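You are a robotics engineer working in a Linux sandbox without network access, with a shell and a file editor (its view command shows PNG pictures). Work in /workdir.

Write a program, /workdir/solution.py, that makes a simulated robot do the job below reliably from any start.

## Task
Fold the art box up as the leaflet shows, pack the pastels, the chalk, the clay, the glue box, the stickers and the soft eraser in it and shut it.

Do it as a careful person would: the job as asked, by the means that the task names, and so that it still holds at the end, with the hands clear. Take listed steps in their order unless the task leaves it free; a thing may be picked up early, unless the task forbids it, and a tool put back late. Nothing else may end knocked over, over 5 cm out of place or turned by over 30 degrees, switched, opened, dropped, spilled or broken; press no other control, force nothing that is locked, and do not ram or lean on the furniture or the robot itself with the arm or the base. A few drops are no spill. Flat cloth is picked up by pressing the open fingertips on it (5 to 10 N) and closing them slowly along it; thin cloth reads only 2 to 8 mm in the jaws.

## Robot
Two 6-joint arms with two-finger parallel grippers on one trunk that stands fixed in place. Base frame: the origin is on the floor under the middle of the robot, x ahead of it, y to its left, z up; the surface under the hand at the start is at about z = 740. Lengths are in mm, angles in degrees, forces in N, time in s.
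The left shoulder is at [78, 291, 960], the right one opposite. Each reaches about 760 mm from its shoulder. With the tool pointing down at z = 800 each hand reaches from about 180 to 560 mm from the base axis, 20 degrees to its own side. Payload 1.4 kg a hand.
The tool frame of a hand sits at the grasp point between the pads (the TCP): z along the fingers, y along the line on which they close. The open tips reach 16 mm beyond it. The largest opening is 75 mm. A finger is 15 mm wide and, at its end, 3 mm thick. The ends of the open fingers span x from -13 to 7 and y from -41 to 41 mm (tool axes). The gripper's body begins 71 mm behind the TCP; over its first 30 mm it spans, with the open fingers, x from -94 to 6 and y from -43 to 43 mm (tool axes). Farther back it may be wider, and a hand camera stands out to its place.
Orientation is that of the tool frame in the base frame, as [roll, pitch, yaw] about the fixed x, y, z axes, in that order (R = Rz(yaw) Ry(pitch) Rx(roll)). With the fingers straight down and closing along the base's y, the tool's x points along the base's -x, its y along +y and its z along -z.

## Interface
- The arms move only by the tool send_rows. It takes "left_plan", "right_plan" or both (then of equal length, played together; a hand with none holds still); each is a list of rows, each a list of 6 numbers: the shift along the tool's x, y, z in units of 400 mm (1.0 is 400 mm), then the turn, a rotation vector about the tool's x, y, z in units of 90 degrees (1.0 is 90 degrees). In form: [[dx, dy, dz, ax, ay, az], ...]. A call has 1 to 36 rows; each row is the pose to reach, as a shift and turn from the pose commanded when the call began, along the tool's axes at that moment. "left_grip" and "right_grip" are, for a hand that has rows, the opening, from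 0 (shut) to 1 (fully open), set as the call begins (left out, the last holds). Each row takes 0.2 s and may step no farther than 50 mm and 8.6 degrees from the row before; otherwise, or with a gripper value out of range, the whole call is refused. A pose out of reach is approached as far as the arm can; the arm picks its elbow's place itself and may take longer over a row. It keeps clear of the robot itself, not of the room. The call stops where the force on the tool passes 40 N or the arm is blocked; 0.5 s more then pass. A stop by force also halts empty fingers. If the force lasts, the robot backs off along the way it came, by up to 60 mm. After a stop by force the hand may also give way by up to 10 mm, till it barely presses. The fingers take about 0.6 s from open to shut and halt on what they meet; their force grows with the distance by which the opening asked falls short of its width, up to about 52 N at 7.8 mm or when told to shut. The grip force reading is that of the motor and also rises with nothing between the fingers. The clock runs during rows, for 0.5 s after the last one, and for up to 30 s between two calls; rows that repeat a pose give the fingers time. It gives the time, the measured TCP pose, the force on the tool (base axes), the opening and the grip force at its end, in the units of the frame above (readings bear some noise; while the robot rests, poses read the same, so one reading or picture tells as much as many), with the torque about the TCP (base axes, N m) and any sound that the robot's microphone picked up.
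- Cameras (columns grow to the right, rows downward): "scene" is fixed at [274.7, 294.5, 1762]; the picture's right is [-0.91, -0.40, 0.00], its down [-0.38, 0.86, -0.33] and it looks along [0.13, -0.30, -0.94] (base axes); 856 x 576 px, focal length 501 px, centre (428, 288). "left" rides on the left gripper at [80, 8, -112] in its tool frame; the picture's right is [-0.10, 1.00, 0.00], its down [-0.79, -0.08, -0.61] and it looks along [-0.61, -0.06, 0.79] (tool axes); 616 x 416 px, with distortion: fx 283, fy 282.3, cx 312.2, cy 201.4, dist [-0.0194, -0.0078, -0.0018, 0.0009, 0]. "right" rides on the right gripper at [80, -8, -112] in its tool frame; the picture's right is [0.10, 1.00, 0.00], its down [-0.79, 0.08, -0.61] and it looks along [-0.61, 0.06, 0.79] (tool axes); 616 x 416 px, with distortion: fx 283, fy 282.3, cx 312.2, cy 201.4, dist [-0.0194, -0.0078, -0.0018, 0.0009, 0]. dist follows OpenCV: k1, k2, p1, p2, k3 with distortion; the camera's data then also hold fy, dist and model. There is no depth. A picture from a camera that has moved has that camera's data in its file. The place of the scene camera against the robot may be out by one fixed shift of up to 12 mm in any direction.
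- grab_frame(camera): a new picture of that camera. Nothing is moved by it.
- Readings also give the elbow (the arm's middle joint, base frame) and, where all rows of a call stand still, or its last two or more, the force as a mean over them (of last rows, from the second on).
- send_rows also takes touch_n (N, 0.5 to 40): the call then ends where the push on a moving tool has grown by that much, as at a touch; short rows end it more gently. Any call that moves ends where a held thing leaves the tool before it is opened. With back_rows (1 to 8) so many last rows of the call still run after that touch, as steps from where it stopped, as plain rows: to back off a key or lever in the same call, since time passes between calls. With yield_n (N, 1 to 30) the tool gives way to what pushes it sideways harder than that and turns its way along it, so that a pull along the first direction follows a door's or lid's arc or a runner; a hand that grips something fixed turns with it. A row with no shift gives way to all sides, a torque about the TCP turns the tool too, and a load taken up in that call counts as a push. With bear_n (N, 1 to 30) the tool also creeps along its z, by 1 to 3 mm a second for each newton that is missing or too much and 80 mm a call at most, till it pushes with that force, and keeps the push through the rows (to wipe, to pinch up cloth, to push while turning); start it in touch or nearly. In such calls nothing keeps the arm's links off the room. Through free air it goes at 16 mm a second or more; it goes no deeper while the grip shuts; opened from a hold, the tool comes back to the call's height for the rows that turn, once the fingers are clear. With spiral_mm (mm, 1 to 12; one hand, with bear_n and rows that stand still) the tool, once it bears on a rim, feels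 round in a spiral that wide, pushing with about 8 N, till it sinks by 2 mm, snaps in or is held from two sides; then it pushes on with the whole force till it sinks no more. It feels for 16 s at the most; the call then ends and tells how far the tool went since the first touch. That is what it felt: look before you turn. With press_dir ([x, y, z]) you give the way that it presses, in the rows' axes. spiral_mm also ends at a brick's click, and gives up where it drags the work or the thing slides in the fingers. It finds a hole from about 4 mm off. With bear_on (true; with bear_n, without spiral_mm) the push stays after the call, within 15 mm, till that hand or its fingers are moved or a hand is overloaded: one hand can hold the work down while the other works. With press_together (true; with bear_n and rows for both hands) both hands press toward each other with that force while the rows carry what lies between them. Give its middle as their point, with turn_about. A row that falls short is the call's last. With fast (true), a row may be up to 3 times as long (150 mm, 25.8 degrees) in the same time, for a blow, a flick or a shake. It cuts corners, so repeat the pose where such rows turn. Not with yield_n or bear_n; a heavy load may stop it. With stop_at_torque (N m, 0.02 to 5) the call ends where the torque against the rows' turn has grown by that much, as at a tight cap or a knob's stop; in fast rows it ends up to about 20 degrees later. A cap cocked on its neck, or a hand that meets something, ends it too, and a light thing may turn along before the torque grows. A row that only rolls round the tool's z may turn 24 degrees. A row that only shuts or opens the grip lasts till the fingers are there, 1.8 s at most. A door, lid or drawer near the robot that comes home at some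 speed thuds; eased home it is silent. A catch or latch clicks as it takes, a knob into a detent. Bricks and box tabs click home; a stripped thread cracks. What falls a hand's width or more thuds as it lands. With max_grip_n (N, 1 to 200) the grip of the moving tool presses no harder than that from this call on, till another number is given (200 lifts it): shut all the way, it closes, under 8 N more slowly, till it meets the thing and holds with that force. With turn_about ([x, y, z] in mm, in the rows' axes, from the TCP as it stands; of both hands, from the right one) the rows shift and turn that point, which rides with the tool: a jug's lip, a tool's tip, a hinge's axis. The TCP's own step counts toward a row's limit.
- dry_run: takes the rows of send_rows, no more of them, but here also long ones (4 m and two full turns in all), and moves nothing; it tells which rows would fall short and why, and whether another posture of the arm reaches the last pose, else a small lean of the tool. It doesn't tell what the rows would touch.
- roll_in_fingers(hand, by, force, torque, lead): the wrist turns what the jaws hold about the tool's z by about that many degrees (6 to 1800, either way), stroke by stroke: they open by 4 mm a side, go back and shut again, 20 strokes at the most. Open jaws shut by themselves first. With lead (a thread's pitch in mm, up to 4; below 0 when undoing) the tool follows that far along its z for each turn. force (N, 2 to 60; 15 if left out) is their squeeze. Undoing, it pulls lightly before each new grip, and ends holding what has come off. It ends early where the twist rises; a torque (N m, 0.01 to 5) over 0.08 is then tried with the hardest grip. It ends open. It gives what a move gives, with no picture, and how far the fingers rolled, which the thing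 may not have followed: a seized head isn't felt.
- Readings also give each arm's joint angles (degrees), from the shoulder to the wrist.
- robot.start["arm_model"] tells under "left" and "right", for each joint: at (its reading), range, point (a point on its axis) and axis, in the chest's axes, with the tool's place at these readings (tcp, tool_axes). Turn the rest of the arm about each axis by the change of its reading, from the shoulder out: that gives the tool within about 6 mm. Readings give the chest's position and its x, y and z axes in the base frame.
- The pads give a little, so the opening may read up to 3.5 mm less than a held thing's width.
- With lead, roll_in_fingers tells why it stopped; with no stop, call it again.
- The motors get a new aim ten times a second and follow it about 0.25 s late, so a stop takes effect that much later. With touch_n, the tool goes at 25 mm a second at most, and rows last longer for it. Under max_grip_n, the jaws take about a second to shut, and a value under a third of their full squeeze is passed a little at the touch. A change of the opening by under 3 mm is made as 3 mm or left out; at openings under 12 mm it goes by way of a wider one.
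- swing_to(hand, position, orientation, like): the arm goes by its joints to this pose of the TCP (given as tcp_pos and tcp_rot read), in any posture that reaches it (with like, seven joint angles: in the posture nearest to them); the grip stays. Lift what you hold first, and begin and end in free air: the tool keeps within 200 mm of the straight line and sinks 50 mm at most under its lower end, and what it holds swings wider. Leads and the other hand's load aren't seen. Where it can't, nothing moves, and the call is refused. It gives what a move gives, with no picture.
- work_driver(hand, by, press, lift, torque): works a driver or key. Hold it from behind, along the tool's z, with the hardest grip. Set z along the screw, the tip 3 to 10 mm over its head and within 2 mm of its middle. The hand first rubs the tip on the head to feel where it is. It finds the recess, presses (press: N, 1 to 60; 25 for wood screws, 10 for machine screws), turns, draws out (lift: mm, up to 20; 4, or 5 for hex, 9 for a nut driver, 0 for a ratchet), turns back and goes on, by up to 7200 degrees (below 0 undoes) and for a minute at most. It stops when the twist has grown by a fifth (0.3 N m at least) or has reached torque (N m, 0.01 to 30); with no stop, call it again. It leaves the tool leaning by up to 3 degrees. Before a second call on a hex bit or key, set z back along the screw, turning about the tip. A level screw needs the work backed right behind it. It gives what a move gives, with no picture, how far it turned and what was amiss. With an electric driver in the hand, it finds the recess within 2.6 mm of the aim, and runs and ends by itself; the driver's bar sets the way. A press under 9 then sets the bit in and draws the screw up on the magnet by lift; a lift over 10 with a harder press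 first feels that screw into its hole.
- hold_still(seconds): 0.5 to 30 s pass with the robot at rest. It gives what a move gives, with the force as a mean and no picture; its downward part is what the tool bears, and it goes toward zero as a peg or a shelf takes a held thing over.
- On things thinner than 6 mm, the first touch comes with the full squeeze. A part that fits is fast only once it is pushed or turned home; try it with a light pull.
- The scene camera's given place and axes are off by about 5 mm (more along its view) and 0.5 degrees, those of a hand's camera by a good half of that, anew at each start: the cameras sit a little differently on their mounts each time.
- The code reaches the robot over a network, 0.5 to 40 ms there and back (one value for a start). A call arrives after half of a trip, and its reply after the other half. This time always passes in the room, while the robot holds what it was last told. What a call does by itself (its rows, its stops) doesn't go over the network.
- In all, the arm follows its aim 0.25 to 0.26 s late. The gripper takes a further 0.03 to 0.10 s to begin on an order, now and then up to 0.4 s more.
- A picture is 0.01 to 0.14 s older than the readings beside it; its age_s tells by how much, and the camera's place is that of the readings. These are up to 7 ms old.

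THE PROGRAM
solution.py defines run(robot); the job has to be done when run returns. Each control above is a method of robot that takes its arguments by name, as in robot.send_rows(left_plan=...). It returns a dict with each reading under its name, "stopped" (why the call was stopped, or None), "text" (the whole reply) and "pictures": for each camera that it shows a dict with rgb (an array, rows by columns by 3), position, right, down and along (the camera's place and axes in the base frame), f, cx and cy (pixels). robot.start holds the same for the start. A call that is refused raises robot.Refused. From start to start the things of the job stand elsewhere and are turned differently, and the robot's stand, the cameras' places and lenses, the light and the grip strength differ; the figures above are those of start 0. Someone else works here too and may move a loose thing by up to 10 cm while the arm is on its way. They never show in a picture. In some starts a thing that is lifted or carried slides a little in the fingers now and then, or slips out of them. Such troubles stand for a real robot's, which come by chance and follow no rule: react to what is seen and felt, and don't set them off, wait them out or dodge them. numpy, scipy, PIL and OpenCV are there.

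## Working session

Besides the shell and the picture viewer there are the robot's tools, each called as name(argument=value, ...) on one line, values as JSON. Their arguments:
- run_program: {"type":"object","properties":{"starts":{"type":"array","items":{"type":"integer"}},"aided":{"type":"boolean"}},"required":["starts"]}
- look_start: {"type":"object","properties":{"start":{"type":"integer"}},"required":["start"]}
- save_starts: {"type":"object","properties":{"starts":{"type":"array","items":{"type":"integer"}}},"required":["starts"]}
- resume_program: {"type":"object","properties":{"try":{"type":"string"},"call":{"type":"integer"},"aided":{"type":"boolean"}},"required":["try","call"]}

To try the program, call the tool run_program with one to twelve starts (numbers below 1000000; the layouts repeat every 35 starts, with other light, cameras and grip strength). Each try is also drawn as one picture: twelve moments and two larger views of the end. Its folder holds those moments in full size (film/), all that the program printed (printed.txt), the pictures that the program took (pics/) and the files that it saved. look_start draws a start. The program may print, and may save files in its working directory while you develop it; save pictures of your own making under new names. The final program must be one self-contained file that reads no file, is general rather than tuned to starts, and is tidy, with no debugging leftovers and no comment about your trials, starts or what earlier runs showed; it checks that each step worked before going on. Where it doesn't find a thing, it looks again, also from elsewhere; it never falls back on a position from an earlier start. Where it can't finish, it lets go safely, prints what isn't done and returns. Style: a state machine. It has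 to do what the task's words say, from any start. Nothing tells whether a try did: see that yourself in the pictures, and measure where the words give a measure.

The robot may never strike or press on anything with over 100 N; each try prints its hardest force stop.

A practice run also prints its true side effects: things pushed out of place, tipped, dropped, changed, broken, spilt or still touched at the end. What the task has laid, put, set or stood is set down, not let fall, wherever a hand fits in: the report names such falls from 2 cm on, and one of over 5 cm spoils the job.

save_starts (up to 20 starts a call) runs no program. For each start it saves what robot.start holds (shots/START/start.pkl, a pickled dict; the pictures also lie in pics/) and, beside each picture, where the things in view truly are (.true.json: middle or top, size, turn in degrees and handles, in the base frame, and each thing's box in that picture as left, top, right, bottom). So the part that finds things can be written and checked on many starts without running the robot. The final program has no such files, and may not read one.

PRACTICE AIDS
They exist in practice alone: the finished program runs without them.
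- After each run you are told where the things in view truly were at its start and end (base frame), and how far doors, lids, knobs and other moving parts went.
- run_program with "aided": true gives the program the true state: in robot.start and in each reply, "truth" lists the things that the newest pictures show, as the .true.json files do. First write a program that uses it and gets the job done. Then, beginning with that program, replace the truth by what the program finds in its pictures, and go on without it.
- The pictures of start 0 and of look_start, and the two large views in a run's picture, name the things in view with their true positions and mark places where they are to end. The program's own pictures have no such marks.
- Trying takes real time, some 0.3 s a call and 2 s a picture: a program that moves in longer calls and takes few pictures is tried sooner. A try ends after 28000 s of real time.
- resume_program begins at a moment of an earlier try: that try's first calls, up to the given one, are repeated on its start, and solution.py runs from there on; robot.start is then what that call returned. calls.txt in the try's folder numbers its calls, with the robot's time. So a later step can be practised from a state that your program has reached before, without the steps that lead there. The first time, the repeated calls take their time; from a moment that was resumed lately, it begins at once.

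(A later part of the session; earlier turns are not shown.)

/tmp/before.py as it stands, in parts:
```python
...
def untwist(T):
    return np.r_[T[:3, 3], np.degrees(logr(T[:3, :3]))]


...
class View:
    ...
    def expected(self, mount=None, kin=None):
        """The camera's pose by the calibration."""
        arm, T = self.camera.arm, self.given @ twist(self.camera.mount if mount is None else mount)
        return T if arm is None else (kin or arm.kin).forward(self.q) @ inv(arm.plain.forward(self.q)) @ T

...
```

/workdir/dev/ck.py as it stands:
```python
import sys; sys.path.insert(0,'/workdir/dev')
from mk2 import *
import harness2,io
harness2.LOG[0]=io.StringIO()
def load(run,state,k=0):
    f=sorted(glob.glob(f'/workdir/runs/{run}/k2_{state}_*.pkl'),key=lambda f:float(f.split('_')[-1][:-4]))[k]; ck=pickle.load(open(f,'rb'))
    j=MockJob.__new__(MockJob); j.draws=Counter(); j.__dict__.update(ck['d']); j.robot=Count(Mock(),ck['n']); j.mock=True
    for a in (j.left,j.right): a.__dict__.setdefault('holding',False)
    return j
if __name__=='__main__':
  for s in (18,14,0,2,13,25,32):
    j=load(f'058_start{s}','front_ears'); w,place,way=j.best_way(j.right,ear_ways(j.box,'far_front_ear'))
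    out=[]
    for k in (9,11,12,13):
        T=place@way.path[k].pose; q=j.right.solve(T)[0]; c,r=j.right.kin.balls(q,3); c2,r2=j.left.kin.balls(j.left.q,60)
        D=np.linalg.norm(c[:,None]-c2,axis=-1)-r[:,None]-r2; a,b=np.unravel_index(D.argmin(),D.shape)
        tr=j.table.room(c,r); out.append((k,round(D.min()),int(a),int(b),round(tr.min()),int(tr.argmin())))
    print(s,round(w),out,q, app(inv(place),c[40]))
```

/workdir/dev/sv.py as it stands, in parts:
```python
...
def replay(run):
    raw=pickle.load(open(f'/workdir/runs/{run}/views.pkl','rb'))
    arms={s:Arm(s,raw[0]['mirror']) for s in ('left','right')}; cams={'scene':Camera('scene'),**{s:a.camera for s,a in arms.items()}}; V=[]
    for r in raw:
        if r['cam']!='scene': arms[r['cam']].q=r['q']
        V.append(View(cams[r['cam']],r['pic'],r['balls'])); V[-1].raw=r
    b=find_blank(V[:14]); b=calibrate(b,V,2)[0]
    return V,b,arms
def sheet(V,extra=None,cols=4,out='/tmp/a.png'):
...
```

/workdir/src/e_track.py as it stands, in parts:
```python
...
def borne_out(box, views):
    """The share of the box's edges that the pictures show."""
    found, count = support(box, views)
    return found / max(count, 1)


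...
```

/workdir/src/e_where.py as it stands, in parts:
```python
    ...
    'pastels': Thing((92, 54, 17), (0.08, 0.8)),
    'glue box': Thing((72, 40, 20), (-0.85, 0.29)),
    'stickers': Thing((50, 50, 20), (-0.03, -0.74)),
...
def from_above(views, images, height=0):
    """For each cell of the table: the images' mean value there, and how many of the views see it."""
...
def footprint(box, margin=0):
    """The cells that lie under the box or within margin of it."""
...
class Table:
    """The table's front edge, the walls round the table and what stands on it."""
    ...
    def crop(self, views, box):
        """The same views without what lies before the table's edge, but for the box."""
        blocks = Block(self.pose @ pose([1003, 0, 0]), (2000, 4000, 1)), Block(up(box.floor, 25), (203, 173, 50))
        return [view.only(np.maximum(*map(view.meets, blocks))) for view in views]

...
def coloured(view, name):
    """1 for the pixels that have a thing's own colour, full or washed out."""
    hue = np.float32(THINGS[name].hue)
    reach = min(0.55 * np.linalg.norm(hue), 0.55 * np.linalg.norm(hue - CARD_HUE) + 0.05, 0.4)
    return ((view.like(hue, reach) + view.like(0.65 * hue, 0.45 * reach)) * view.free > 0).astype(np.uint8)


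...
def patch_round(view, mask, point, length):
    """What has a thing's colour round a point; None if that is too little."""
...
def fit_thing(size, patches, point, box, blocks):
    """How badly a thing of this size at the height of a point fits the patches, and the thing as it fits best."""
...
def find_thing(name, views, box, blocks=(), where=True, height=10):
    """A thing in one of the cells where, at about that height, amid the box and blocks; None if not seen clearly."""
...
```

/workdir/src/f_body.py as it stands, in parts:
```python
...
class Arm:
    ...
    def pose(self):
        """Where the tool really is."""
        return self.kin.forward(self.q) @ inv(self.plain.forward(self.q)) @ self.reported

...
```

```bash
cd /workdir/dev; grep -l "views.pkl" *.py; cat treg.py | head -40; cat fake.py | head -30
```

```text
harness2.py
q32.py
rec.py
sv.py
"""treg.py [RUN/thing_N ...]: the thing finder on saved searches"""
from th import *
def truth_blocks(T,but):
    out=[]
    for n,t in T.items():
        if n in THINGS and n!=but:
            out.append(Block(pose(t['centre'],Rz(t['yaw'])),THINGS[n].size))
    return out
def one(f):
    d,V=views(f); T={t['name']:t for v in V for t in v.raw['truth']}; name=d['name']; t=T.get(name)
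    if t is None: return f,name,'not in truth',None
    if 'box' in d: box,blocks,sh=d['box'],d['blocks'],d['shift']
    else:
        fl=floor_from(T,None)
        if fl is None: return f,name,'no box',None
        box=Box(fl,{NAME[n]:x['now'] for n,x in T.items() if 'now' in x and n in NAME}); blocks=truth_blocks(T,name); sh=np.eye(4)
    c=np.array(t['centre']); t0=time.process_time()
    near=np.linalg.norm(GRID-c[:2],axis=-1)<160
    b=find_thing(name,V,box,blocks,near,c[2]-TABLE)
    if b is None: return f,name,len(V),'NONE',c
    e=b.pose[:3,3]-app(sh,c); a=wrap(yaw_of(b.pose)-t['yaw'],90 if name=='stickers' else 180)
    bad=np.linalg.norm(e[:2])>8 or abs(a)>6 or abs(e[2])>4 or b.size!=THINGS[name].size
    return f,name,len(V),'BAD' if bad else 'ok',e,round(a),b.size,t.get('tilt'),lies_flat(b,blocks),round(time.process_time()-t0,1)
if __name__=='__main__':
    fs=sys.argv[1:] or sorted(f[14:-4] for f in glob.glob('/workdir/runs/*/thing_*.pkl'))
    E=[];ts=[]
    with multiprocessing.Pool(2) as p:
        for r in p.imap(one,fs):
            if r[3]=='ok': E.append([*r[4],r[5]]); ts.append(r[-1])
            if r[3]!='ok' or len(fs)<20 or not r[-2]: print(*r,flush=True)
    print(len(E),'of',len(fs),'ok; mean',np.mean(E,0),'sd',np.std(E,0),'cpu',np.mean(ts),max(ts))
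"""a survey checkpoint for every layout from its start pictures and the truth -> /tmp/fake/S.pkl"""
from mk2 import *
os.makedirs('/tmp/fake',exist_ok=True)
FE=Table.front_edge
for n in map(int,sys.argv[1:]):
    m=Mock(); m.start=shots.start(n); T=shots.truth(n); j=MockJob.__new__(MockJob); j.mock=True; Body.__init__(j,m)
    if cos(T['art box']['yaw'])<0: j.reset(-1)
    T={t['name']:t for t in mirror_truth(list(T.values()),j.mirror)}; box=Box(floor_from(T,None))
    balls=[np.concatenate(p) for p in zip(*[a.kin.balls(a.q,a.opening) for a in (j.left,j.right)])]
    V=[View(c,m.start['pictures'][c.name] if j.mirror==1 else reflected(m.start['pictures'][c.name]),balls) for c in (j.scene,j.left.camera,j.right.camera)]
    for v in V:
        if v.camera.arm: v.pose=v.pose@swivel(box,v,8)[0]
        refine(box,[v],{},(20,14,9,6,4,2),np.repeat([8,3] if v.camera.arm else [8,.5],3),outline=True)
        f,c=support(box,[v]); v.good=not v.camera.arm or f>max(25,.6*c)
    for k in THINGS:
        if k in T: j.blocks[k]=Block(pose([*T[k]['centre'][:2],740+THINGS[k].size[2]/2],Rz(T[k]['yaw'])),THINGS[k].size)
    if n not in (4,7):
        def fe(votes,blank):
            near=(np.linalg.norm(GRID-blank.floor[:2,3],axis=-1)<520)&(votes!=0)
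            sc={e:votes[near][GRID[near][:,0]>e].sum()-votes[near][GRID[near][:,0]<=e].sum() for e in (205,255,305,355)}
            return pose([max(sc,key=sc.get),0,740])
        Table.front_edge=staticmethod(fe)
    else: Table.front_edge=staticmethod(FE)
    j.box=box; j.table=Table([v for v in V if v.good],box,list(j.blocks.values())); j.blocks['table']=j.table
    for a in (j.left,j.right): a.command=a.goal=pose([330,-300*a.kin.sign,960],FRONT_GRIP); a.q=a.kin.inverse(a.goal)[0]; a.reported=a.plain.forward(a.q); a.adrift=False
    print(n,[k for k in THINGS if k not in T],box.floor[:2,3].round(),round(yaw_of(box.floor)),j.table.pose[:2,3].round(),round(yaw_of(j.table.pose)),[(w[:2].round(1).tolist(),round(e)) for w,e in j.table.walls])
    pickle.dump({k:v for k,v in j.__dict__.items() if k!='robot'},open(f'/tmp/fake/{n}.pkl','wb'))
```

```bash
cd /workdir/dev; cat sv.py; cat th.py; cat lib.py
```

```text
"""sv.py RUN: replays the survey's pictures"""
from ck import *
def replay(run):
    raw=pickle.load(open(f'/workdir/runs/{run}/views.pkl','rb'))
    arms={s:Arm(s,raw[0]['mirror']) for s in ('left','right')}; cams={'scene':Camera('scene'),**{s:a.camera for s,a in arms.items()}}; V=[]
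    for r in raw:
        if r['cam']!='scene': arms[r['cam']].q=r['q']
        V.append(View(cams[r['cam']],r['pic'],r['balls'])); V[-1].raw=r
    b=find_blank(V[:14]); b=calibrate(b,V,2)[0]
    return V,b,arms
def sheet(V,extra=None,cols=4,out='/tmp/a.png'):
    ims=[]
    for k,v in enumerate(V):
        im=np.ascontiguousarray(v.raw['pic']['rgb'][:,:,::-1]); im[v.free<.5]//=2
        if extra: extra(v,im)
        im=cv2.resize(im,(462,312),interpolation=cv2.INTER_AREA); cv2.putText(im,str(k),(5,20),0,.7,(0,0,255),2); ims.append(im)
    while len(ims)%cols: ims.append(ims[0]*0)
    cv2.imwrite(out,np.vstack([np.hstack(ims[i:i+cols]) for i in range(0,len(ims),cols)]))
"""th.py RUN/thing_N ...: the pictures of a search for a thing, with its colour mask"""
from ck import *
def views(f):
    d=pickle.load(open(f'/workdir/runs/{f}.pkl','rb')); V=[]
    arms={s:Arm(s,d['raw'][0]['mirror']) for s in ('left','right')}; cams={'scene':Camera('scene'),**{s:a.camera for s,a in arms.items()}}
    for r,T,w in zip(d['raw'],d['poses'],d['wood']):
        if r['cam']!='scene': arms[r['cam']].q=r['q']
        cams[r['cam']].wood=w; v=View(cams[r['cam']],r['pic'],r['balls']); v.pose=T; v.raw=r; V.append(v)
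    return d,V
def crop(v,im,p,half=130,size=400):
    u=v.project(p); k=v.focal[0]/np.linalg.norm(p-v.pose[:3,3])*half*2/size
    return cv2.warpAffine(im,np.array([[1/k,0,size/2-u[0]/k],[0,1/k,size/2-u[1]/k]]),(size,size),flags=cv2.INTER_CUBIC)
if __name__=='__main__':
    rows=[]
    for f in sys.argv[1:]:
        d,V=views(f); t={t['name']:t for v in V for t in v.raw['truth']}[d['name']]; row=[]; print(f,d['name'],len(V),t)
        for v in V[:2]:
            im=np.ascontiguousarray(v.raw['pic']['rgb'][:,:,::-1]); m=coloured(v,d['name']); im2=im//3; im2[m>0]=255; im2[v.free<.5]//=2
            row+=[crop(v,i,np.array(t['centre'])) for i in (im,im2)]
        rows.append(np.hstack(row))
    cv2.imwrite('/tmp/a.png',np.vstack(rows))
"""development: all source parts in one namespace"""
import glob as _g, pickle, time
for _f in sorted(_g.glob('/workdir/src/*.py')): exec(compile(open(_f).read(),_f,'exec'))
np.set_printoptions(precision=1,suppress=True,linewidth=200)
```

```bash
cd /workdir/dev; cat > q34.py <<'E'
from sv import *
V,b,arms=replay('081_start2323'); print(len(V))
tb=Table(V,b,[]); print(tb.walls)
C=tb.crop(V,b)
for n in THINGS:
    k=find_thing(n,C,b,[],tb.top()&~footprint(b)); print(n,k and k.pose[:3,3])
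print([round(borne_out(b,[v]),2) for v in V])
ims=[]
for n in ('pastels','glue box','chalk'):
    sh,seen=from_above(C,[coloured(v,n) for v in C],10); ims.append(np.clip(sh*255,0,255).astype(np.uint8))
ims.append(np.clip(seen*20,0,255).astype(np.uint8))
cv2.imwrite('/tmp/b.png',np.vstack([i[::-1,::-1] for i in ims]))
def ex(v,im):
    for n,c in (('pastels',(255,0,255)),('glue box',(255,255,0)),('chalk',(255,0,0))): im[coloured(v,n)>0]=c
sheet(V[:16],ex)
E
python3 q34.py
```

```text
36
[(array([ 0., -1.,  0.]), np.float64(532.0))]
pastels [439.9 436.8 748.5]
glue box [ 782.5 -344.1  750. ]
stickers [ 705.3 -453.9  750. ]
chalk [802.4 390.4 750.5]
clay [619.2 211.8 749. ]
soft eraser [ 640.9 -364.1  748. ]
[np.float32(0.93), np.float32(0.93), np.float32(0.8), np.float32(0.94), np.float32(0.93), np.float32(0.96), np.float32(0.93), np.float32(0.79), np.float32(0.96), np.float32(0.92), np.float32(0.77), np.float32(0.94), np.float32(0.93), np.float32(0.74), np.float32(0.96), np.float32(0.93), np.float32(0.92), np.float32(0.95), np.float32(0.89), np.float32(0.95), np.float32(0.91), np.float32(0.95), np.float32(0.95), np.float32(0.96), np.float32(0.96), np.float32(0.94), np.float32(0.72), np.float32(0.92), np.float32(0.94), np.float32(0.73), np.float32(0.96), np.float32(0.94), np.float32(0.81), np.float32(0.95), np.float32(0.93), np.float32(0.7)]
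```

View /tmp/a.png

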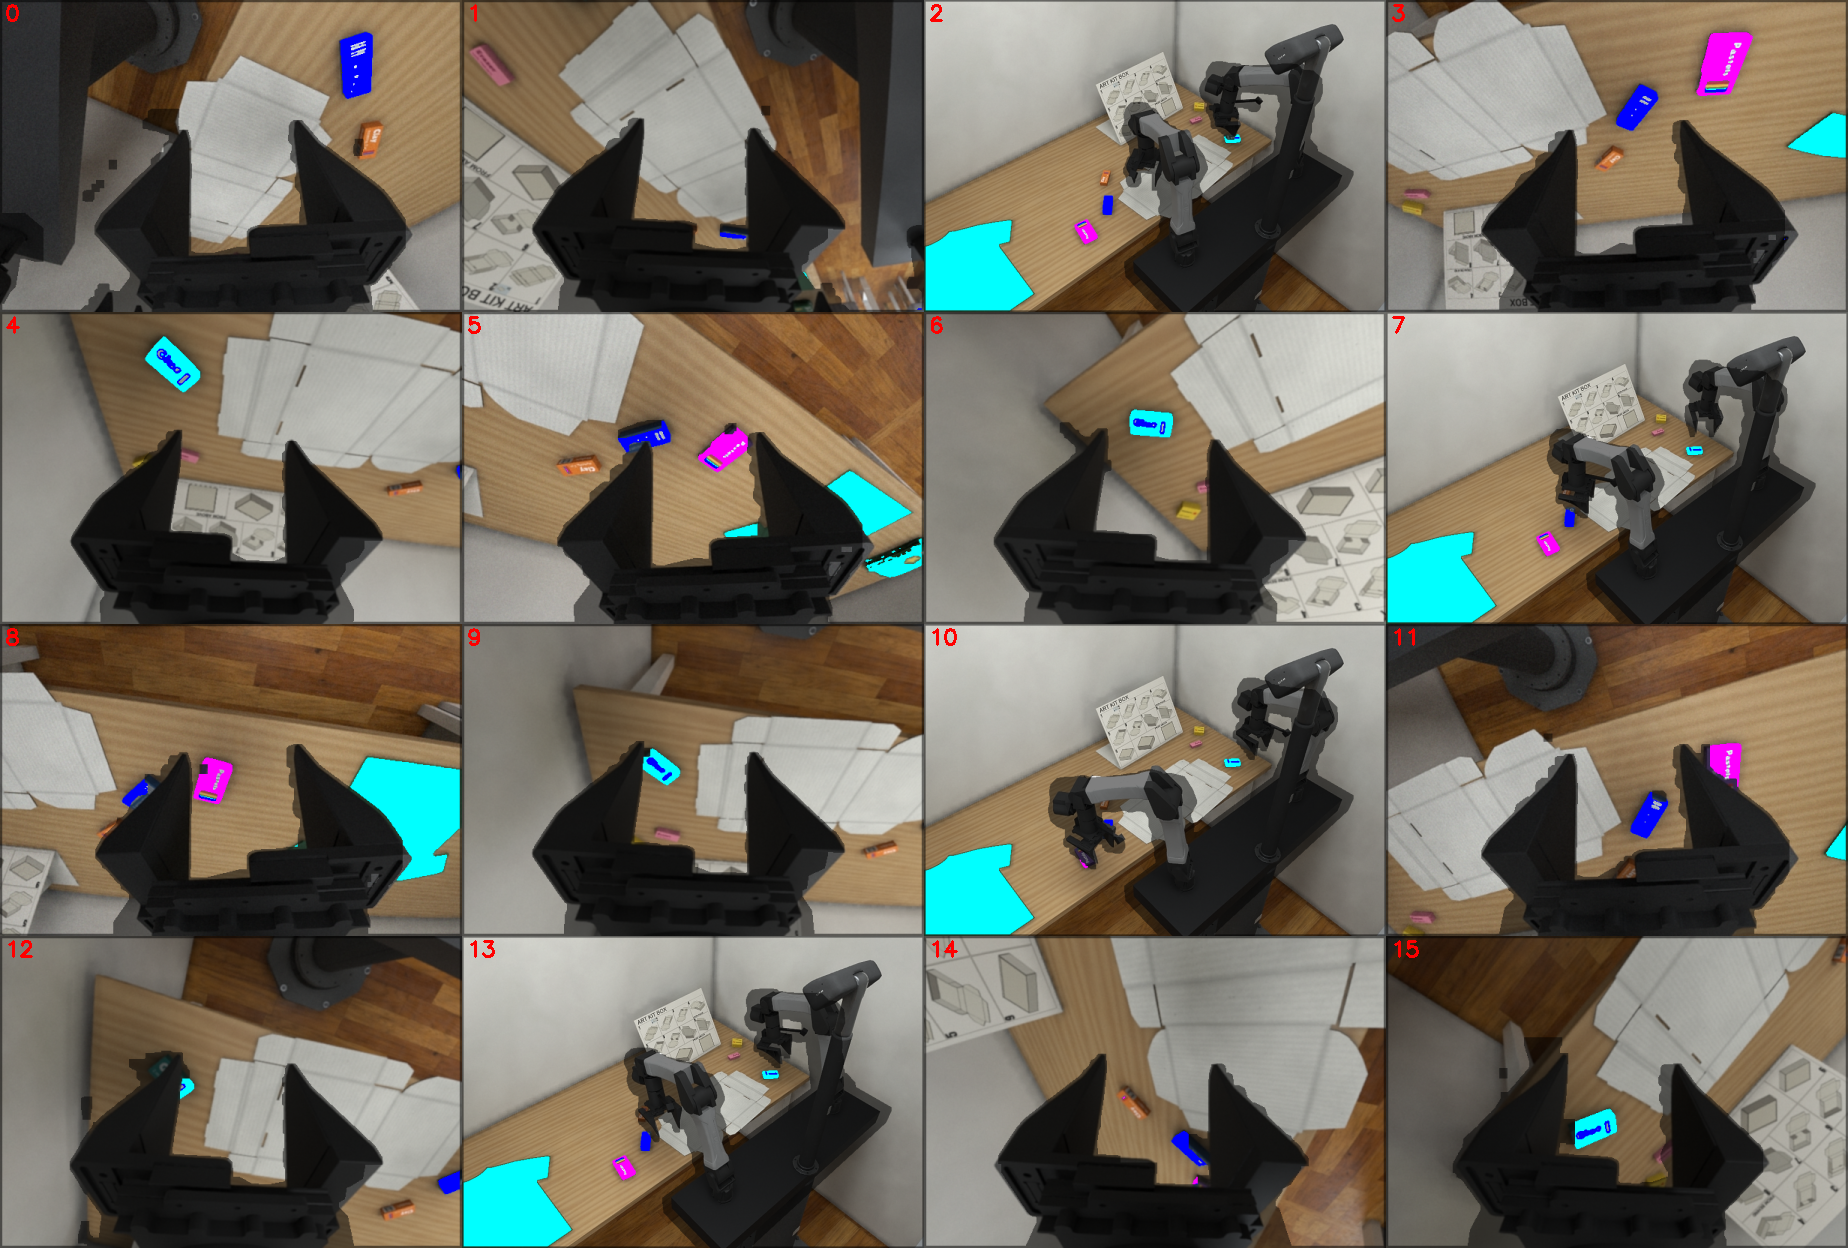

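View /tmp/b.png

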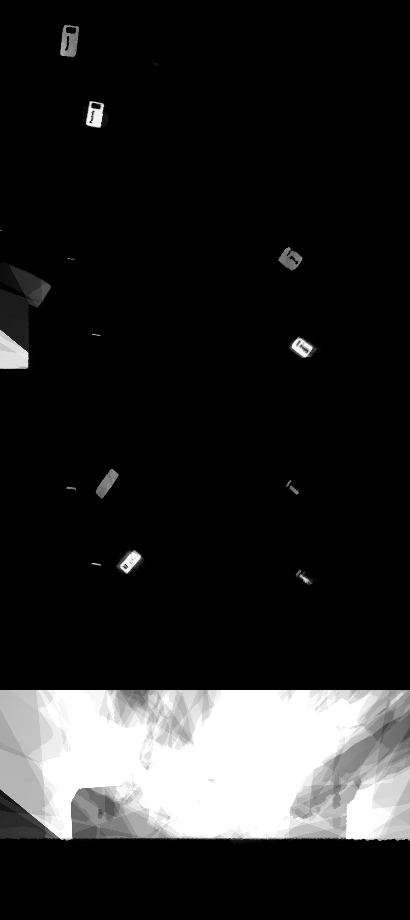

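```bash
cd /workdir/dev; cat > q35.py <<'E'
from sv import *
V,b,arms=replay('081_start2323'); print(len(V))
tb=Table(V,b,[]); C=tb.crop(V,b); where=tb.top()&~footprint(b)
for name in ('pastels','glue box','chalk'):
    size, masks = THINGS[name].size, [coloured(view, name) for view in C]
    share,seen = from_above(C, masks, 10)
    score = (cv2.GaussianBlur(share, (0, 0), 12 / CELL) - cv2.GaussianBlur(share, (0, 0), 45 / CELL)
             - 3 * cv2.dilate(np.maximum(cv2.blur(share, (30, 30)) - 0.45, 0), np.ones((41, 41)))) * where
    peaks = sorted(np.argwhere((score > 0.12) & (score == cv2.dilate(score, np.ones((21, 21))))).tolist(), key=lambda k: -score[tuple(k)])
    for k in peaks[:4]:
        point=np.r_[GRID[tuple(k)],750]
        pat=[(i,patch_round(view, mask, point, size[0])) for i,(view, mask) in enumerate(zip(C, masks))]
        P=[p for i,p in pat if p]
        m,bl=fit_thing(size,P,np.r_[point[:2],740],b,[])
        print(name,point,round(float(score[tuple(k)]),2),round(float(seen[tuple(k)]),1),[i for i,p in pat if p],round(m,2),bl and bl.pose[:3,3])
for i,v in enumerate(V): print(i,v.camera.name,untwist(inv(v.expected())@v.pose))
sheet(V[16:])
E
python3 q35.py
```

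```text
36
pastels [416. 432. 750.] 0.59 7.4 [3, 5, 8, 11, 18, 24, 30, 33] 1.48 [439.9 436.8 748.5]
pastels [692. 556. 750.] 0.31 12.0 [2, 7, 13, 26, 29, 32, 35] 1.49 [734.1 539.5 748.5]
glue box [ 428. -372.  750.] 0.54 9.4 [4, 6, 9, 12, 15, 16, 17, 19, 25, 27, 33] 1.49 [ 426.8 -390.6  750. ]
glue box [ 784. -320.  750.] 0.26 17.0 [2, 7, 10, 13, 26, 29, 32, 35] 0.56 [ 782.5 -344.1  750. ]
glue box [664. 640. 750.] 0.17 11.9 [5, 11, 18] inf None
chalk [504. 284. 750.] 0.63 11.5 [0, 1, 3, 5, 8, 11, 12, 14, 18, 19, 24, 27, 28, 30, 33] 1.97 [488.5 296.2 750.5]
chalk [804. 388. 750.] 0.33 11.4 [2, 7, 10, 13, 26, 29, 35] 0.88 [802.4 390.4 750.5]
chalk [ 420. -404.  750.] 0.28 9.0 [4, 6, 9, 15, 16, 17, 19, 25, 33] 4.09 [ 437.9 -415.2  750.5]
chalk [ 776. -360.  750.] 0.16 16.9 [7, 10, 13, 26, 29, 32, 35] 3.17 [ 813.3 -374.3  750.5]
0 left [0. 0. 0. 0. 0. 0.]
1 right [0. 0. 0. 0. 0. 0.]
2 scene [0. 0. 0. 0. 0. 0.]
3 left [0. 0. 0. 0. 0. 0.]
4 right [0. 0. 0. 0. 0. 0.]
5 left [0. 0. 0. 0. 0. 0.]
6 right [0. 0. 0. 0. 0. 0.]
7 scene [0. 0. 0. 0. 0. 0.]
8 left [0. 0. 0. 0. 0. 0.]
9 right [0. 0. 0. 0. 0. 0.]
10 scene [0. 0. 0. 0. 0. 0.]
11 left [0. 0. 0. 0. 0. 0.]
12 right [0. 0. 0. 0. 0. 0.]
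13 scene [0. 0. 0. 0. 0. 0.]
14 right [0. 0. 0. 0. 0. 0.]
15 right [0. 0. 0. 0. 0. 0.]
16 right [0. 0. 0. 0. 0. 0.]
17 right [0. 0. 0. 0. 0. 0.]
18 right [0. 0. 0. 0. 0. 0.]
19 left [0. 0. 0. 0. 0. 0.]
20 left [0. 0. 0. 0. 0. 0.]
21 left [0. 0. 0. 0. 0. 0.]
22 left [0. 0. 0. 0. 0. 0.]
23 left [0. 0. 0. 0. 0. 0.]
24 left [0. 0. 0. 0. 0. 0.]
25 right [0. 0. 0. 0. 0. 0.]
26 scene [0. 0. 0. 0. 0. 0.]
27 left [0. 0. 0. 0. 0. 0.]
28 right [0. 0. 0. 0. 0. 0.]
29 scene [0. 0. 0. 0. 0. 0.]
30 left [0. 0. 0. 0. 0. 0.]
31 right [0. 0. 0. 0. 0. 0.]
32 scene [0. 0. 0. 0. 0. 0.]
33 left [0. 0. 0. 0. 0. 0.]
34 right [0. 0. 0. 0. 0. 0.]
35 scene [0. 0. 0. 0. 0. 0.]
```

```bash
cd /workdir; cat src/e_track.py; python3 - <<'E'
import pickle,glob,sys
sys.path.insert(0,'/workdir/dev')
from harness2 import *
for run in sorted(glob.glob('/workdir/runs/081_*')+glob.glob('/workdir/runs/078_*')+glob.glob('/workdir/runs/075_*')):
    d=pickle.load(open(run+'/snap_00.pkl','rb'))
    print(run[-13:], *[np.round(d['cal'][k][0],1) for k in ('scene','left','right')])
E
```

```text
# ---------------------------------------------------------------- fitting the box to pictures

NAMES = list(PANELS)


def lineage(name):
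    """A panel and those that it hangs on."""
    return [name] + (lineage(PANELS[name].parent) if PANELS[name].parent else [])


def rim_points():
    """Points round each panel: its number, their place and outward way, and the panel whose crease they lie on."""
    flat, rows = Box(np.eye(4)), []
    for number, (name, panel) in enumerate(PANELS.items()):
        for a, b in zip(panel.outline, np.roll(panel.outline, -1, 0)):
            length = np.linalg.norm(b - a)
            count, outward = int(length / 5.5), unit(b - a)[::-1] * [1, -1]
            for part in (np.arange(count) + 0.5) / max(count, 1):
                place = a + (b - a) * (2 + part * (length - 4)) / length
                beyond, crease = app(flat[name], [*place + 0.5 * outward, 0]), 0
                for other, neighbour in PANELS.items():
                    joined = neighbour.parent == name or panel.parent == other
                    if joined and outside(neighbour.outline, app(inv(flat[other]), beyond)) < 0:
                        crease = max(number, NAMES.index(other))
                if name != 'inner' or outward[0] < 0.9 or not 36 < abs(place[1]) < 78:  # the tabs are left out
                    rows.append((number, *place, 0, *outward, 0, crease))
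    rows = np.array(rows)
    return rows[:, 0].astype(int), rows[:, 1:4], rows[:, 4:7], rows[:, 7].astype(int)


def half_planes(outline):
    outward = unit(np.roll(outline, -1, 0) - outline)[:, ::-1] * [1, -1]
    return np.resize(np.c_[outward, (outward * outline).sum(1)], (6, 3))


RIM_PANEL, RIM_PLACE, RIM_OUTWARD, RIM_CREASE = rim_points()
HALF_PLANES = np.array([half_planes(panel.outline) for panel in PANELS.values()])
CARRIES = {name: np.array([name in lineage(other) for other in NAMES]) for name in NAMES}
Edges = namedtuple('Edges', 'panel points pixels normals')


def rim_of(box, beyond=0):
    """The rim points of all panels, moved outward by beyond."""
    frames = np.array([box[name] for name in NAMES])[RIM_PANEL]
    return np.einsum('nij,nj->ni', frames[:, :3, :3], RIM_PLACE + beyond * RIM_OUTWARD) + frames[:, :3, 3]


def visible_edges(box, view, panels=CARRIES['floor']):
    """The points on the rims of these panels that the picture should show as edges."""
    frames, eye = np.array([box[name] for name in NAMES]), view.pose[:3, 3]
    folded = np.array([True] + [abs(box.angles[name]) > 25 for name in NAMES[1:]])
    eyes = np.einsum('kij,ki->kj', frames[:, :3, :3], eye - frames[:, :3, 3])
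    chosen = folded[RIM_CREASE] & panels[RIM_PANEL]
    panel = RIM_PANEL[chosen]
    R, face = frames[panel, :3, :3], np.sign(eyes[panel, 2:]) * [0, 0, CARD / 2]
    points = np.einsum('nij,nj->ni', R, RIM_PLACE[chosen] + face) + frames[panel, :3, 3]
    outward = np.einsum('nij,nj->ni', R, RIM_OUTWARD[chosen])
    pixels = view.project(points)
    along = view.project(points + np.cross(outward, R[:, :, 2])) - pixels
    normals = unit(along[:, ::-1] * [1, -1] + 1e-9)
    normals *= np.sign((normals * (view.project(points + outward) - pixels)).sum(1, keepdims=True))
    seen = sample(view.free, np.r_[pixels, [[-9, -9]]][None])[0, :-1] > 0.5
    seen &= np.abs(eyes[panel, 2]) > 0.08 * np.linalg.norm(points - eye, axis=1)
    panel, points, pixels, normals = panel[seen], points[seen], pixels[seen], normals[seen]
    local = (points - frames[:, None, :3, 3]) @ frames[:, :3, :3]
    behind = local[..., 2] * np.sign(eyes[:, 2:]) < -0.5
    part = np.where(behind, local[..., 2], 0) / np.where(behind, local[..., 2] - eyes[:, 2:], 1)
    crossing = local[..., :2] + part[..., None] * (eyes[:, None, :2] - local[..., :2])
    covered = (crossing @ np.swapaxes(HALF_PLANES[..., :2], 1, 2) - HALF_PLANES[:, None, :, 2]).max(-1) < 1.5
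    seen = ~(behind & covered).any(0)
    return Edges(panel[seen], points[seen], pixels[seen], normals[seen])


def support(box, views, panels=CARRIES['floor'], radius=2):
    """How many points of these panels' rims lie on edges in the pictures, and how many should."""
    found = count = 0
    for view in views:
        edges = visible_edges(box, view, panels)
        if len(edges.panel):
            strength = view.steps_across(edges.pixels, edges.normals, radius).max(1)
            found, count = found + (strength ** 2 / (strength ** 2 + 0.06 ** 2)).sum(), count + len(strength)
    return found, count


def borne_out(box, views):
    """The share of the box's edges that the pictures show."""
    found, count = support(box, views)
    return found / max(count, 1)


def match(view, edges, radius, outline=False):
    """How far along its normal each point is from the likeliest edge, and how sure that edge is."""
    strength = view.steps_across(edges.pixels, edges.normals, radius, outline)
    before, here, after = strength[:, :-2], strength[:, 1:-1], strength[:, 2:]
    sure = here ** 2 / (here ** 2 + 0.08 ** 2) * (here >= before) * (here > after)
    best = np.argmax(sure * np.exp(-0.7 * (np.arange(-radius, radius + 1) / radius) ** 2), 1)
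    before, here, after, sure = (a[np.arange(len(best)), best] for a in (before, here, after, sure))
    return best - radius + 0.5 * (before - after) / np.minimum(before - 2 * here + after, -1e-6) * (sure > 0), sure


def rates(view, edges, T):
    """How fast each point moves along its normal as it is shifted along and turned about the axes of T."""
    shifts = np.stack([((view.project(edges.points + 0.1 * axis) - edges.pixels) * edges.normals).sum(1) / 0.1
                       for axis in T[:3, :3].T], 1)
    return np.c_[shifts, np.radians(np.cross(app(inv(T), edges.points), shifts))]


Fit = namedtuple('Fit', 'box spread information')


def refine(box, views, spread, radii, wobble=None, panels=CARRIES['floor'], outline=False):
    """Moves the box, its creases and the views till the edges agree.

    spread gives how far off the floor (six values) and each crease may be, and the fit tells what is left of that.
    """
    creases = [name for name in spread if name != 'floor']
    first = 6 + len(creases)
    sigmas = np.r_[spread.get('floor', np.full(6, 1e-3)), [spread[name] for name in creases],
                   np.ravel([view.camera.wobble if wobble is None else wobble for view in views])]
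    prior, moved, information = np.diag(1 / sigmas ** 2), np.zeros(len(sigmas)), 0
    for radius in radii:
        slopes, errors, weights = [np.zeros((0, len(sigmas)))], [[]], [[]]
        for k, view in enumerate(views):
            edges = visible_edges(box, view, panels)
            if len(edges.panel):
                slope = np.zeros((len(edges.panel), len(sigmas)))
                slope[:, :6] = rates(view, edges, box.floor)
                for j, name in enumerate(creases):
                    slope[:, 6 + j] = -rates(view, edges, box[name])[:, 4] * CARRIES[name][edges.panel]
                slope[:, first + 6 * k:first + 6 * k + 6] = -rates(view, edges, view.pose)
                error, sure = match(view, edges, radius, outline)
                slopes, errors, weights = slopes + [slope], errors + [error], weights + [sure]
        slope, error, weight = np.vstack(slopes), np.concatenate(errors), np.concatenate(weights)
        step = np.zeros(len(sigmas))
        for scale in np.geomspace(radius, max(radius / 5, 0.7), 6):
            trust = weight / (1 + ((error - slope @ step) / scale) ** 2) ** 1.5 / (2 + scale ** 2)
            information = slope.T @ (slope * trust[:, None])
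            step = np.linalg.solve(information + prior, slope.T @ (trust * error) - prior @ moved)
        moved += step
        box = box.but(box.floor @ twist(step[:6]), **{name: box.angles[name] + step[6 + j] for j, name in enumerate(creases)})
        for view, shift in zip(views, step[first:].reshape(-1, 6)):
            view.pose = view.pose @ twist(shift)
    left = np.sqrt(np.diag(np.linalg.inv(information + prior)))
    return Fit(box, {'floor': left[:6], **dict(zip(creases, left[6:]))}, information)


def seek(box, views, crease, low, high):
    """The box with a crease at the angle between low and high that the pictures bear out best."""
    def score(angle):
        found, count = support(box.but(**{crease: angle}), views, CARRIES[crease], radius=4)
        return found - 0.55 * count - 0.1 * abs(angle - box.angles[crease])

    return box.but(**{crease: max(np.arange(low, high + 1, 2 if crease in ('back', 'lid') else 4.0), key=score)})


ON_TABLE, IN_HAND = np.array([5, 5, 0.3, 0.2, 0.2, 2]), np.array([4, 4, 3, 3, 1.5, 2])


def track(box, views, ranges, doubt):
    """Fits the box to new pictures. The creases in ranges may be anywhere in them, and the floor is off by doubt."""
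    known = ~np.any([CARRIES[name] for name in ranges] + [np.zeros(len(NAMES), bool)], 0)
    box = refine(box, views, {'floor': doubt}, (14, 10, 7, 5, 3), panels=known).box
    for name in ranges:
        box = seek(box, views, name, *ranges[name])
    spread = {name: 6 if name in ranges else 1.5 for name in NAMES[1:] if name in ranges or box.angles[name]}
    return refine(box, views, {'floor': doubt / 2, **spread}, (6, 4, 3, 2))


def locate(box, views, scale=1):
    """The box, moved to where its panels best cover what looks like card; a larger scale seeks farther."""
    points = app(inv(box.floor), rim_of(box, -8))[::6]
    floors = np.array([box.floor @ pose([x, y, 0], R) for R in map(Rz, scale * np.arange(-42, 43, 6))
                       for x, y in itertools.product(scale * np.arange(-132, 133, 12), repeat=2)])
    points = points @ np.swapaxes(floors[:, :3, :3], 1, 2) + floors[:, None, :3, 3]
    scores = sum(sample((view.card - 2 * view.like((0, 0), 0.15) - 0.5) * view.free, view.project(points)).sum(1) for view in views)
    return box.but(floors[scores.argmax()])


def swivel(box, view, most):
    """The camera's turn that best puts card within the flat blank's outline and wood beyond it, and its score."""
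    inner, outer = rim_of(box, -10), rim_of(box, 10)
    rim = np.flatnonzero(box.room(outer, 0) > 4)[::2]
    angles = np.array(list(itertools.product(np.linspace(-most, most, 13), repeat=3)))
    turns = Rotation.from_rotvec(angles, degrees=True).as_matrix()
    evidence = cv2.GaussianBlur(view.blank * view.free, (0, 0), 2)
    inner, outer = (sample(evidence, view.project(app(view.pose, app(inv(view.pose), points[rim]) @ turns)))
                    for points in (inner, outer))
    scores = (np.minimum(inner, -outer) + np.minimum(inner, 0)).sum(1) - 3 * ((angles / most) ** 2).sum(1)
    return pose(R=turns[scores.argmax()]), scores.max()


HAND_MOUNT_DOUBT, SCENE_MOUNT_DOUBT = np.repeat([2, 0.3], 3), np.repeat([8, 0.5], 3)
ARM_DOUBT = np.array([0.7, 0.6, 0.6, 3.5, 2.5, 3, 2, 3.5, 2, 0.3, 0.4])


def calibrate(box, views, doubt):
    """Fits the arms' errors, the cameras' mounts and the flat blank's place to pictures of the blank.

    doubt is how many degrees off the views may be.
    """
    sightings = []
    for view in views:
        view.pose = view.expected()
        view.pose = view.pose @ swivel(box, view, doubt)[0]
        fit = refine(box, [view], {}, (20, 14, 9, 6, 4, 2, 2), np.repeat([20, 3], 3), outline=True)
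        found, count = support(box, [view], radius=1)
        if found > max(25, 0.65 * count):
            spread = np.linalg.inv(fit.information[6:, 6:] + 1e-4 * np.eye(6)) + np.diag(view.camera.wobble ** 2) / 2
            sightings.append((view, inv(box.floor) @ view.pose, np.linalg.cholesky(np.linalg.inv(spread)).T))
    cameras = list(dict.fromkeys(view.camera for view in views))
    sigmas = np.ravel([np.r_[HAND_MOUNT_DOUBT if camera.arm else SCENE_MOUNT_DOUBT, ARM_DOUBT] for camera in cameras])

    def unpack(x):
        return {camera: (row[:6], camera.arm and Kinematics(camera.arm.side, row[6:]))
                for camera, row in zip(cameras, x[3:].reshape(len(cameras), -1))}

    def misses(x):
        floor, values = on_table(*x[:3]), unpack(x)
        rows = [root @ untwist(inv(floor @ seen) @ view.expected(*values[view.camera])) for view, seen, root in sightings]
        return np.concatenate([row / (1 + row @ row / 30) ** 0.35 for row in rows] + [x[3:] / sigmas, (x[:3] - start[:3]) / 50])

    start = np.r_[box.floor[:2, 3], yaw_of(box.floor),
                  np.ravel([np.r_[camera.mount, camera.arm.kin.errors if camera.arm else 0 * ARM_DOUBT] for camera in cameras])]
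    x = optimize.least_squares(misses, start, max_nfev=12).x
    for camera, (camera.mount, kin) in unpack(x).items():
        if camera.arm:
            camera.arm.kin = kin
    for view in views:
        view.pose = view.expected()
    return box.but(on_table(*x[:3])), [view for view, _, _ in sightings]
075_start2104 [-6.2  0.2 11.9 -0.  -0.3  0.2] [ 0.4  2.8 -1.6 -0.3  0.   0. ] [ 1.7  1.9  2.5 -0.2  0.  -0.1]
075_start2107 [-2.7  0.7  0.5 -0.2 -0.2  0.1] [-0.3 -1.8 -2.1 -0.1  0.   0. ] [-0.3  0.3  3.  -0.   0.1  0.1]
075_start2118 [ 0.6  1.7 11.7 -0.6  0.2  0.4] [ 0.6  1.1 -0.7 -0.2  0.  -0.1] [-1.1  1.8  2.7  0.2  0.2  0.2]
075_start2120 [-1.1  1.8 12.  -0.5 -0.1  0.1] [-3.  -0.7 -0.1 -0.1 -0.2  0.1] [-0.2 -0.4  0.9 -0.1  0.2  0.2]
075_start2122 [-1.2  1.9  9.8 -0.2  0.   0.2] [-1.1  0.1  2.6  0.2 -0.  -0. ] [ 0.3 -0.4  3.3 -0.1  0.1  0.1]
075_start2125 [-2.6  0.9 17.6 -0.6  0.  -0. ] [ 0.  -1.3 -1.1 -0.2 -0.  -0. ] [ 0.1 -0.8  0.7  0.1  0.1  0.1]
075_start2126 [ 1.7  1.9 23.7 -0.5  0.1  0. ] [-0.3  0.5 -1.9 -0.1 -0.3 -0.2] [ 3.5  0.9  3.9 -0.1  0.1 -0.2]
075_start2129 [ 3.3 -4.2  9.6 -0.1  0.   0.2] [-0.8  1.3  0.1 -0.  -0.1  0. ] [ 0.1 -1.  -2.4 -0.2  0.1  0.1]
075_start2130 [-1.1  1.5 10.5 -0.4  0.4  0. ] [-1.5 -2.7  0.1  0.2 -0.1  0. ] [ 0.  -1.   0.2  0.1 -0.2 -0.1]
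075_start2131 [ 0.5  0.9 10.8 -0.2  0.6  0.3] [-1.2 -0.8  3.  -0.1  0.   0.1] [ 1.8 -4.  -4.3 -0.1  0.  -0.1]
075_start2132 [-3.1 -3.  10.4 -0.1 -0.3  0.3] [-0.1 -0.8 -4.1  0.2 -0.  -0. ] [ 3.   1.8 -0.3 -0.2 -0.1 -0.2]
075_start2133 [-0.9  5.9  7.4 -0.3  0.3  0.2] [ 0.9 -1.   2.8 -0.  -0.  -0.1] [-0.9  1.5  3.  -0.4 -0.1  0. ]
078_start2206 [-2.2  0.9  2.1  0.  -0.2 -0.3] [1.1 1.  5.1 0.2 0.1 0. ] [-3.3  0.4 -3.7  0.   0.1  0.3]
078_start2209 [ 0.5  1.8 10.1  0.3  0.5  0. ] [-0.1 -0.9 -0.6  0.2 -0.2 -0.1] [ 0.3  1.1  2.1 -0.   0.3  0.2]
078_start2210 [-0.6  6.  11.1  0.1 -0.3  0.1] [-0.7  2.6  4.9 -0.1 -0.1 -0.1] [ 1.4  0.2  1.1 -0.1  0.4  0.2]
078_start2212 [-0.5 -2.3  5.6 -0.1  0.3 -0.2] [1.4 1.8 1.4 0.1 0.2 0.1] [-0.6  0.1  1.4 -0.1 -0.1  0. ]
078_start2214 [ 0.2 -2.5  4.3 -0.1  0.   0.2] [-0.7 -1.1 -2.9 -0.  -0.1  0. ] [ 1.9 -1.2 -0.2 -0.1  0.2  0. ]
078_start2215 [-4.  11.5  1.3 -0.2  0.   0.3] [ 3.4 -1.3 -1.5  0.   0.  -0.2] [ 0.5  0.9  2.6 -0.1  0.1  0. ]
078_start2216 [ 1.4 -2.9 10.7 -0.1 -0.  -0. ] [-1.  -0.3 -2.2 -0.1 -0.2 -0.1] [ 1.  -1.  -1.4 -0.   0.  -0. ]
078_start2221 [ 2.3  6.6 14.7  0.   0.2 -0. ] [ 1.6  0.8 -1.3  0.1 -0.1 -0.2] [-1.5  3.4  0.1 -0.  -0.   0.1]
078_start2224 [ 3.7  3.2  8.5 -0.6  0.5 -0. ] [-2.1  0.1 -0.5 -0.3 -0.2 -0.1] [ 2.6 -1.1 -3.5  0.1  0.1 -0.1]
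078_start2226 [ 0.3  2.  16.9 -0.1  0.3 -0.1] [-1.   3.7  3.3 -0.2 -0.1  0. ] [ 1.3  0.8 -3.9  0.1  0.3  0.1]
078_start2244 [-1.1  3.6  3.4 -0.1  0.2 -0.2] [-1.4 -0.8 -1.2  0.   0.1  0.2] [-0.7  0.8  1.3 -0.1 -0.  -0. ]
078_start2247 [-1.5  0.7  7.3 -0.3  0.1 -0.4] [ 2.4  0.6 -0.2  0.1  0.1 -0.1] [ 2.2 -0.9  0.8  0.2 -0.  -0.1]
081_start2310 [ 0.7 -3.3  6.4  0.2 -0.2 -0.2] [-0.7 -2.  -0.1 -0.2  0.   0.1] [ 0.6  0.5 -0.7 -0.1 -0.1 -0. ]
081_start2312 [-4.3  4.5  2.8 -0.3  0.4 -0.1] [-2.1  3.6  4.1 -0.4 -0.3 -0.1] [-0.5 -1.5 -0.9 -0.2  0.1  0.1]
081_start2313 [ 2.  -0.5  6.5 -0.2  0.1  0. ] [-0.2 -0.3 -1.8  0.   0.   0. ] [ 1.1  0.   3.8 -0.1  0.2  0.1]
081_start2316 [ 2.3  1.5 14.9 -0.1 -0.2 -0.2] [-0.6  3.   0.4 -0.  -0.2 -0.1] [-1.1  0.6 -0.7  0.  -0.2 -0. ]
081_start2318 [ 2.3  8.2 -5.  -0.8 -0.6 -0.1] [ 0.2 -0.8 -2.9 -0.3 -0.1 -0.1] [-0.4 -1.4 -4.2 -0.  -0.1 -0. ]
081_start2322 [ 2.2  0.7  9.1 -0.1  0.  -0.1] [ 2.  -3.4 -0.2  0.3 -0.  -0.1] [-0.2 -1.1 -1.4  0.  -0.1 -0. ]
081_start2323 [-50.4 -22.7   0.7   3.   -6.7   0.1] [-2.5 -0.3  0.2 -0.  -0.2  0. ] [-0.4  0.8  0.3  0.   0.1  0. ]
081_start2324 [-3.3 -2.6 18.  -0.1 -0.2  0. ] [-0.   2.1  3.6 -0.1 -0.  -0.1] [0.8 1.9 0.5 0.  0.4 0.2]
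081_start2325 [-2.6 -6.8 11.2 -0.1  0.4 -0.1] [ 0.9  0.2 -1.4 -0.2 -0.1 -0.2] [-2.1 -1.1 -5.5  0.1  0.1  0.2]
081_start2334 [-1.7 -1.7  8.1 -0.1 -0.1 -0. ] [ 0.6 -0.5  1.2 -0.2 -0.  -0. ] [ 0.7 -0.7 -2.9  0.1 -0.1 -0.1]
081_start2338 [-2.6  1.3 18.8 -0.2  0.   0.1] [ 1.3  2.4  0.7  0.1  0.  -0. ] [ 1.3 -1.3  1.9  0.   0.1 -0. ]
081_start2344 [ 4.3  1.8 10.3 -0.3 -0.2 -0.3] [-0.9  0.3  1.5 -0.1 -0.3 -0.1] [ 0.3  0.6 -3.7  0.1 -0.1 -0.1]
```

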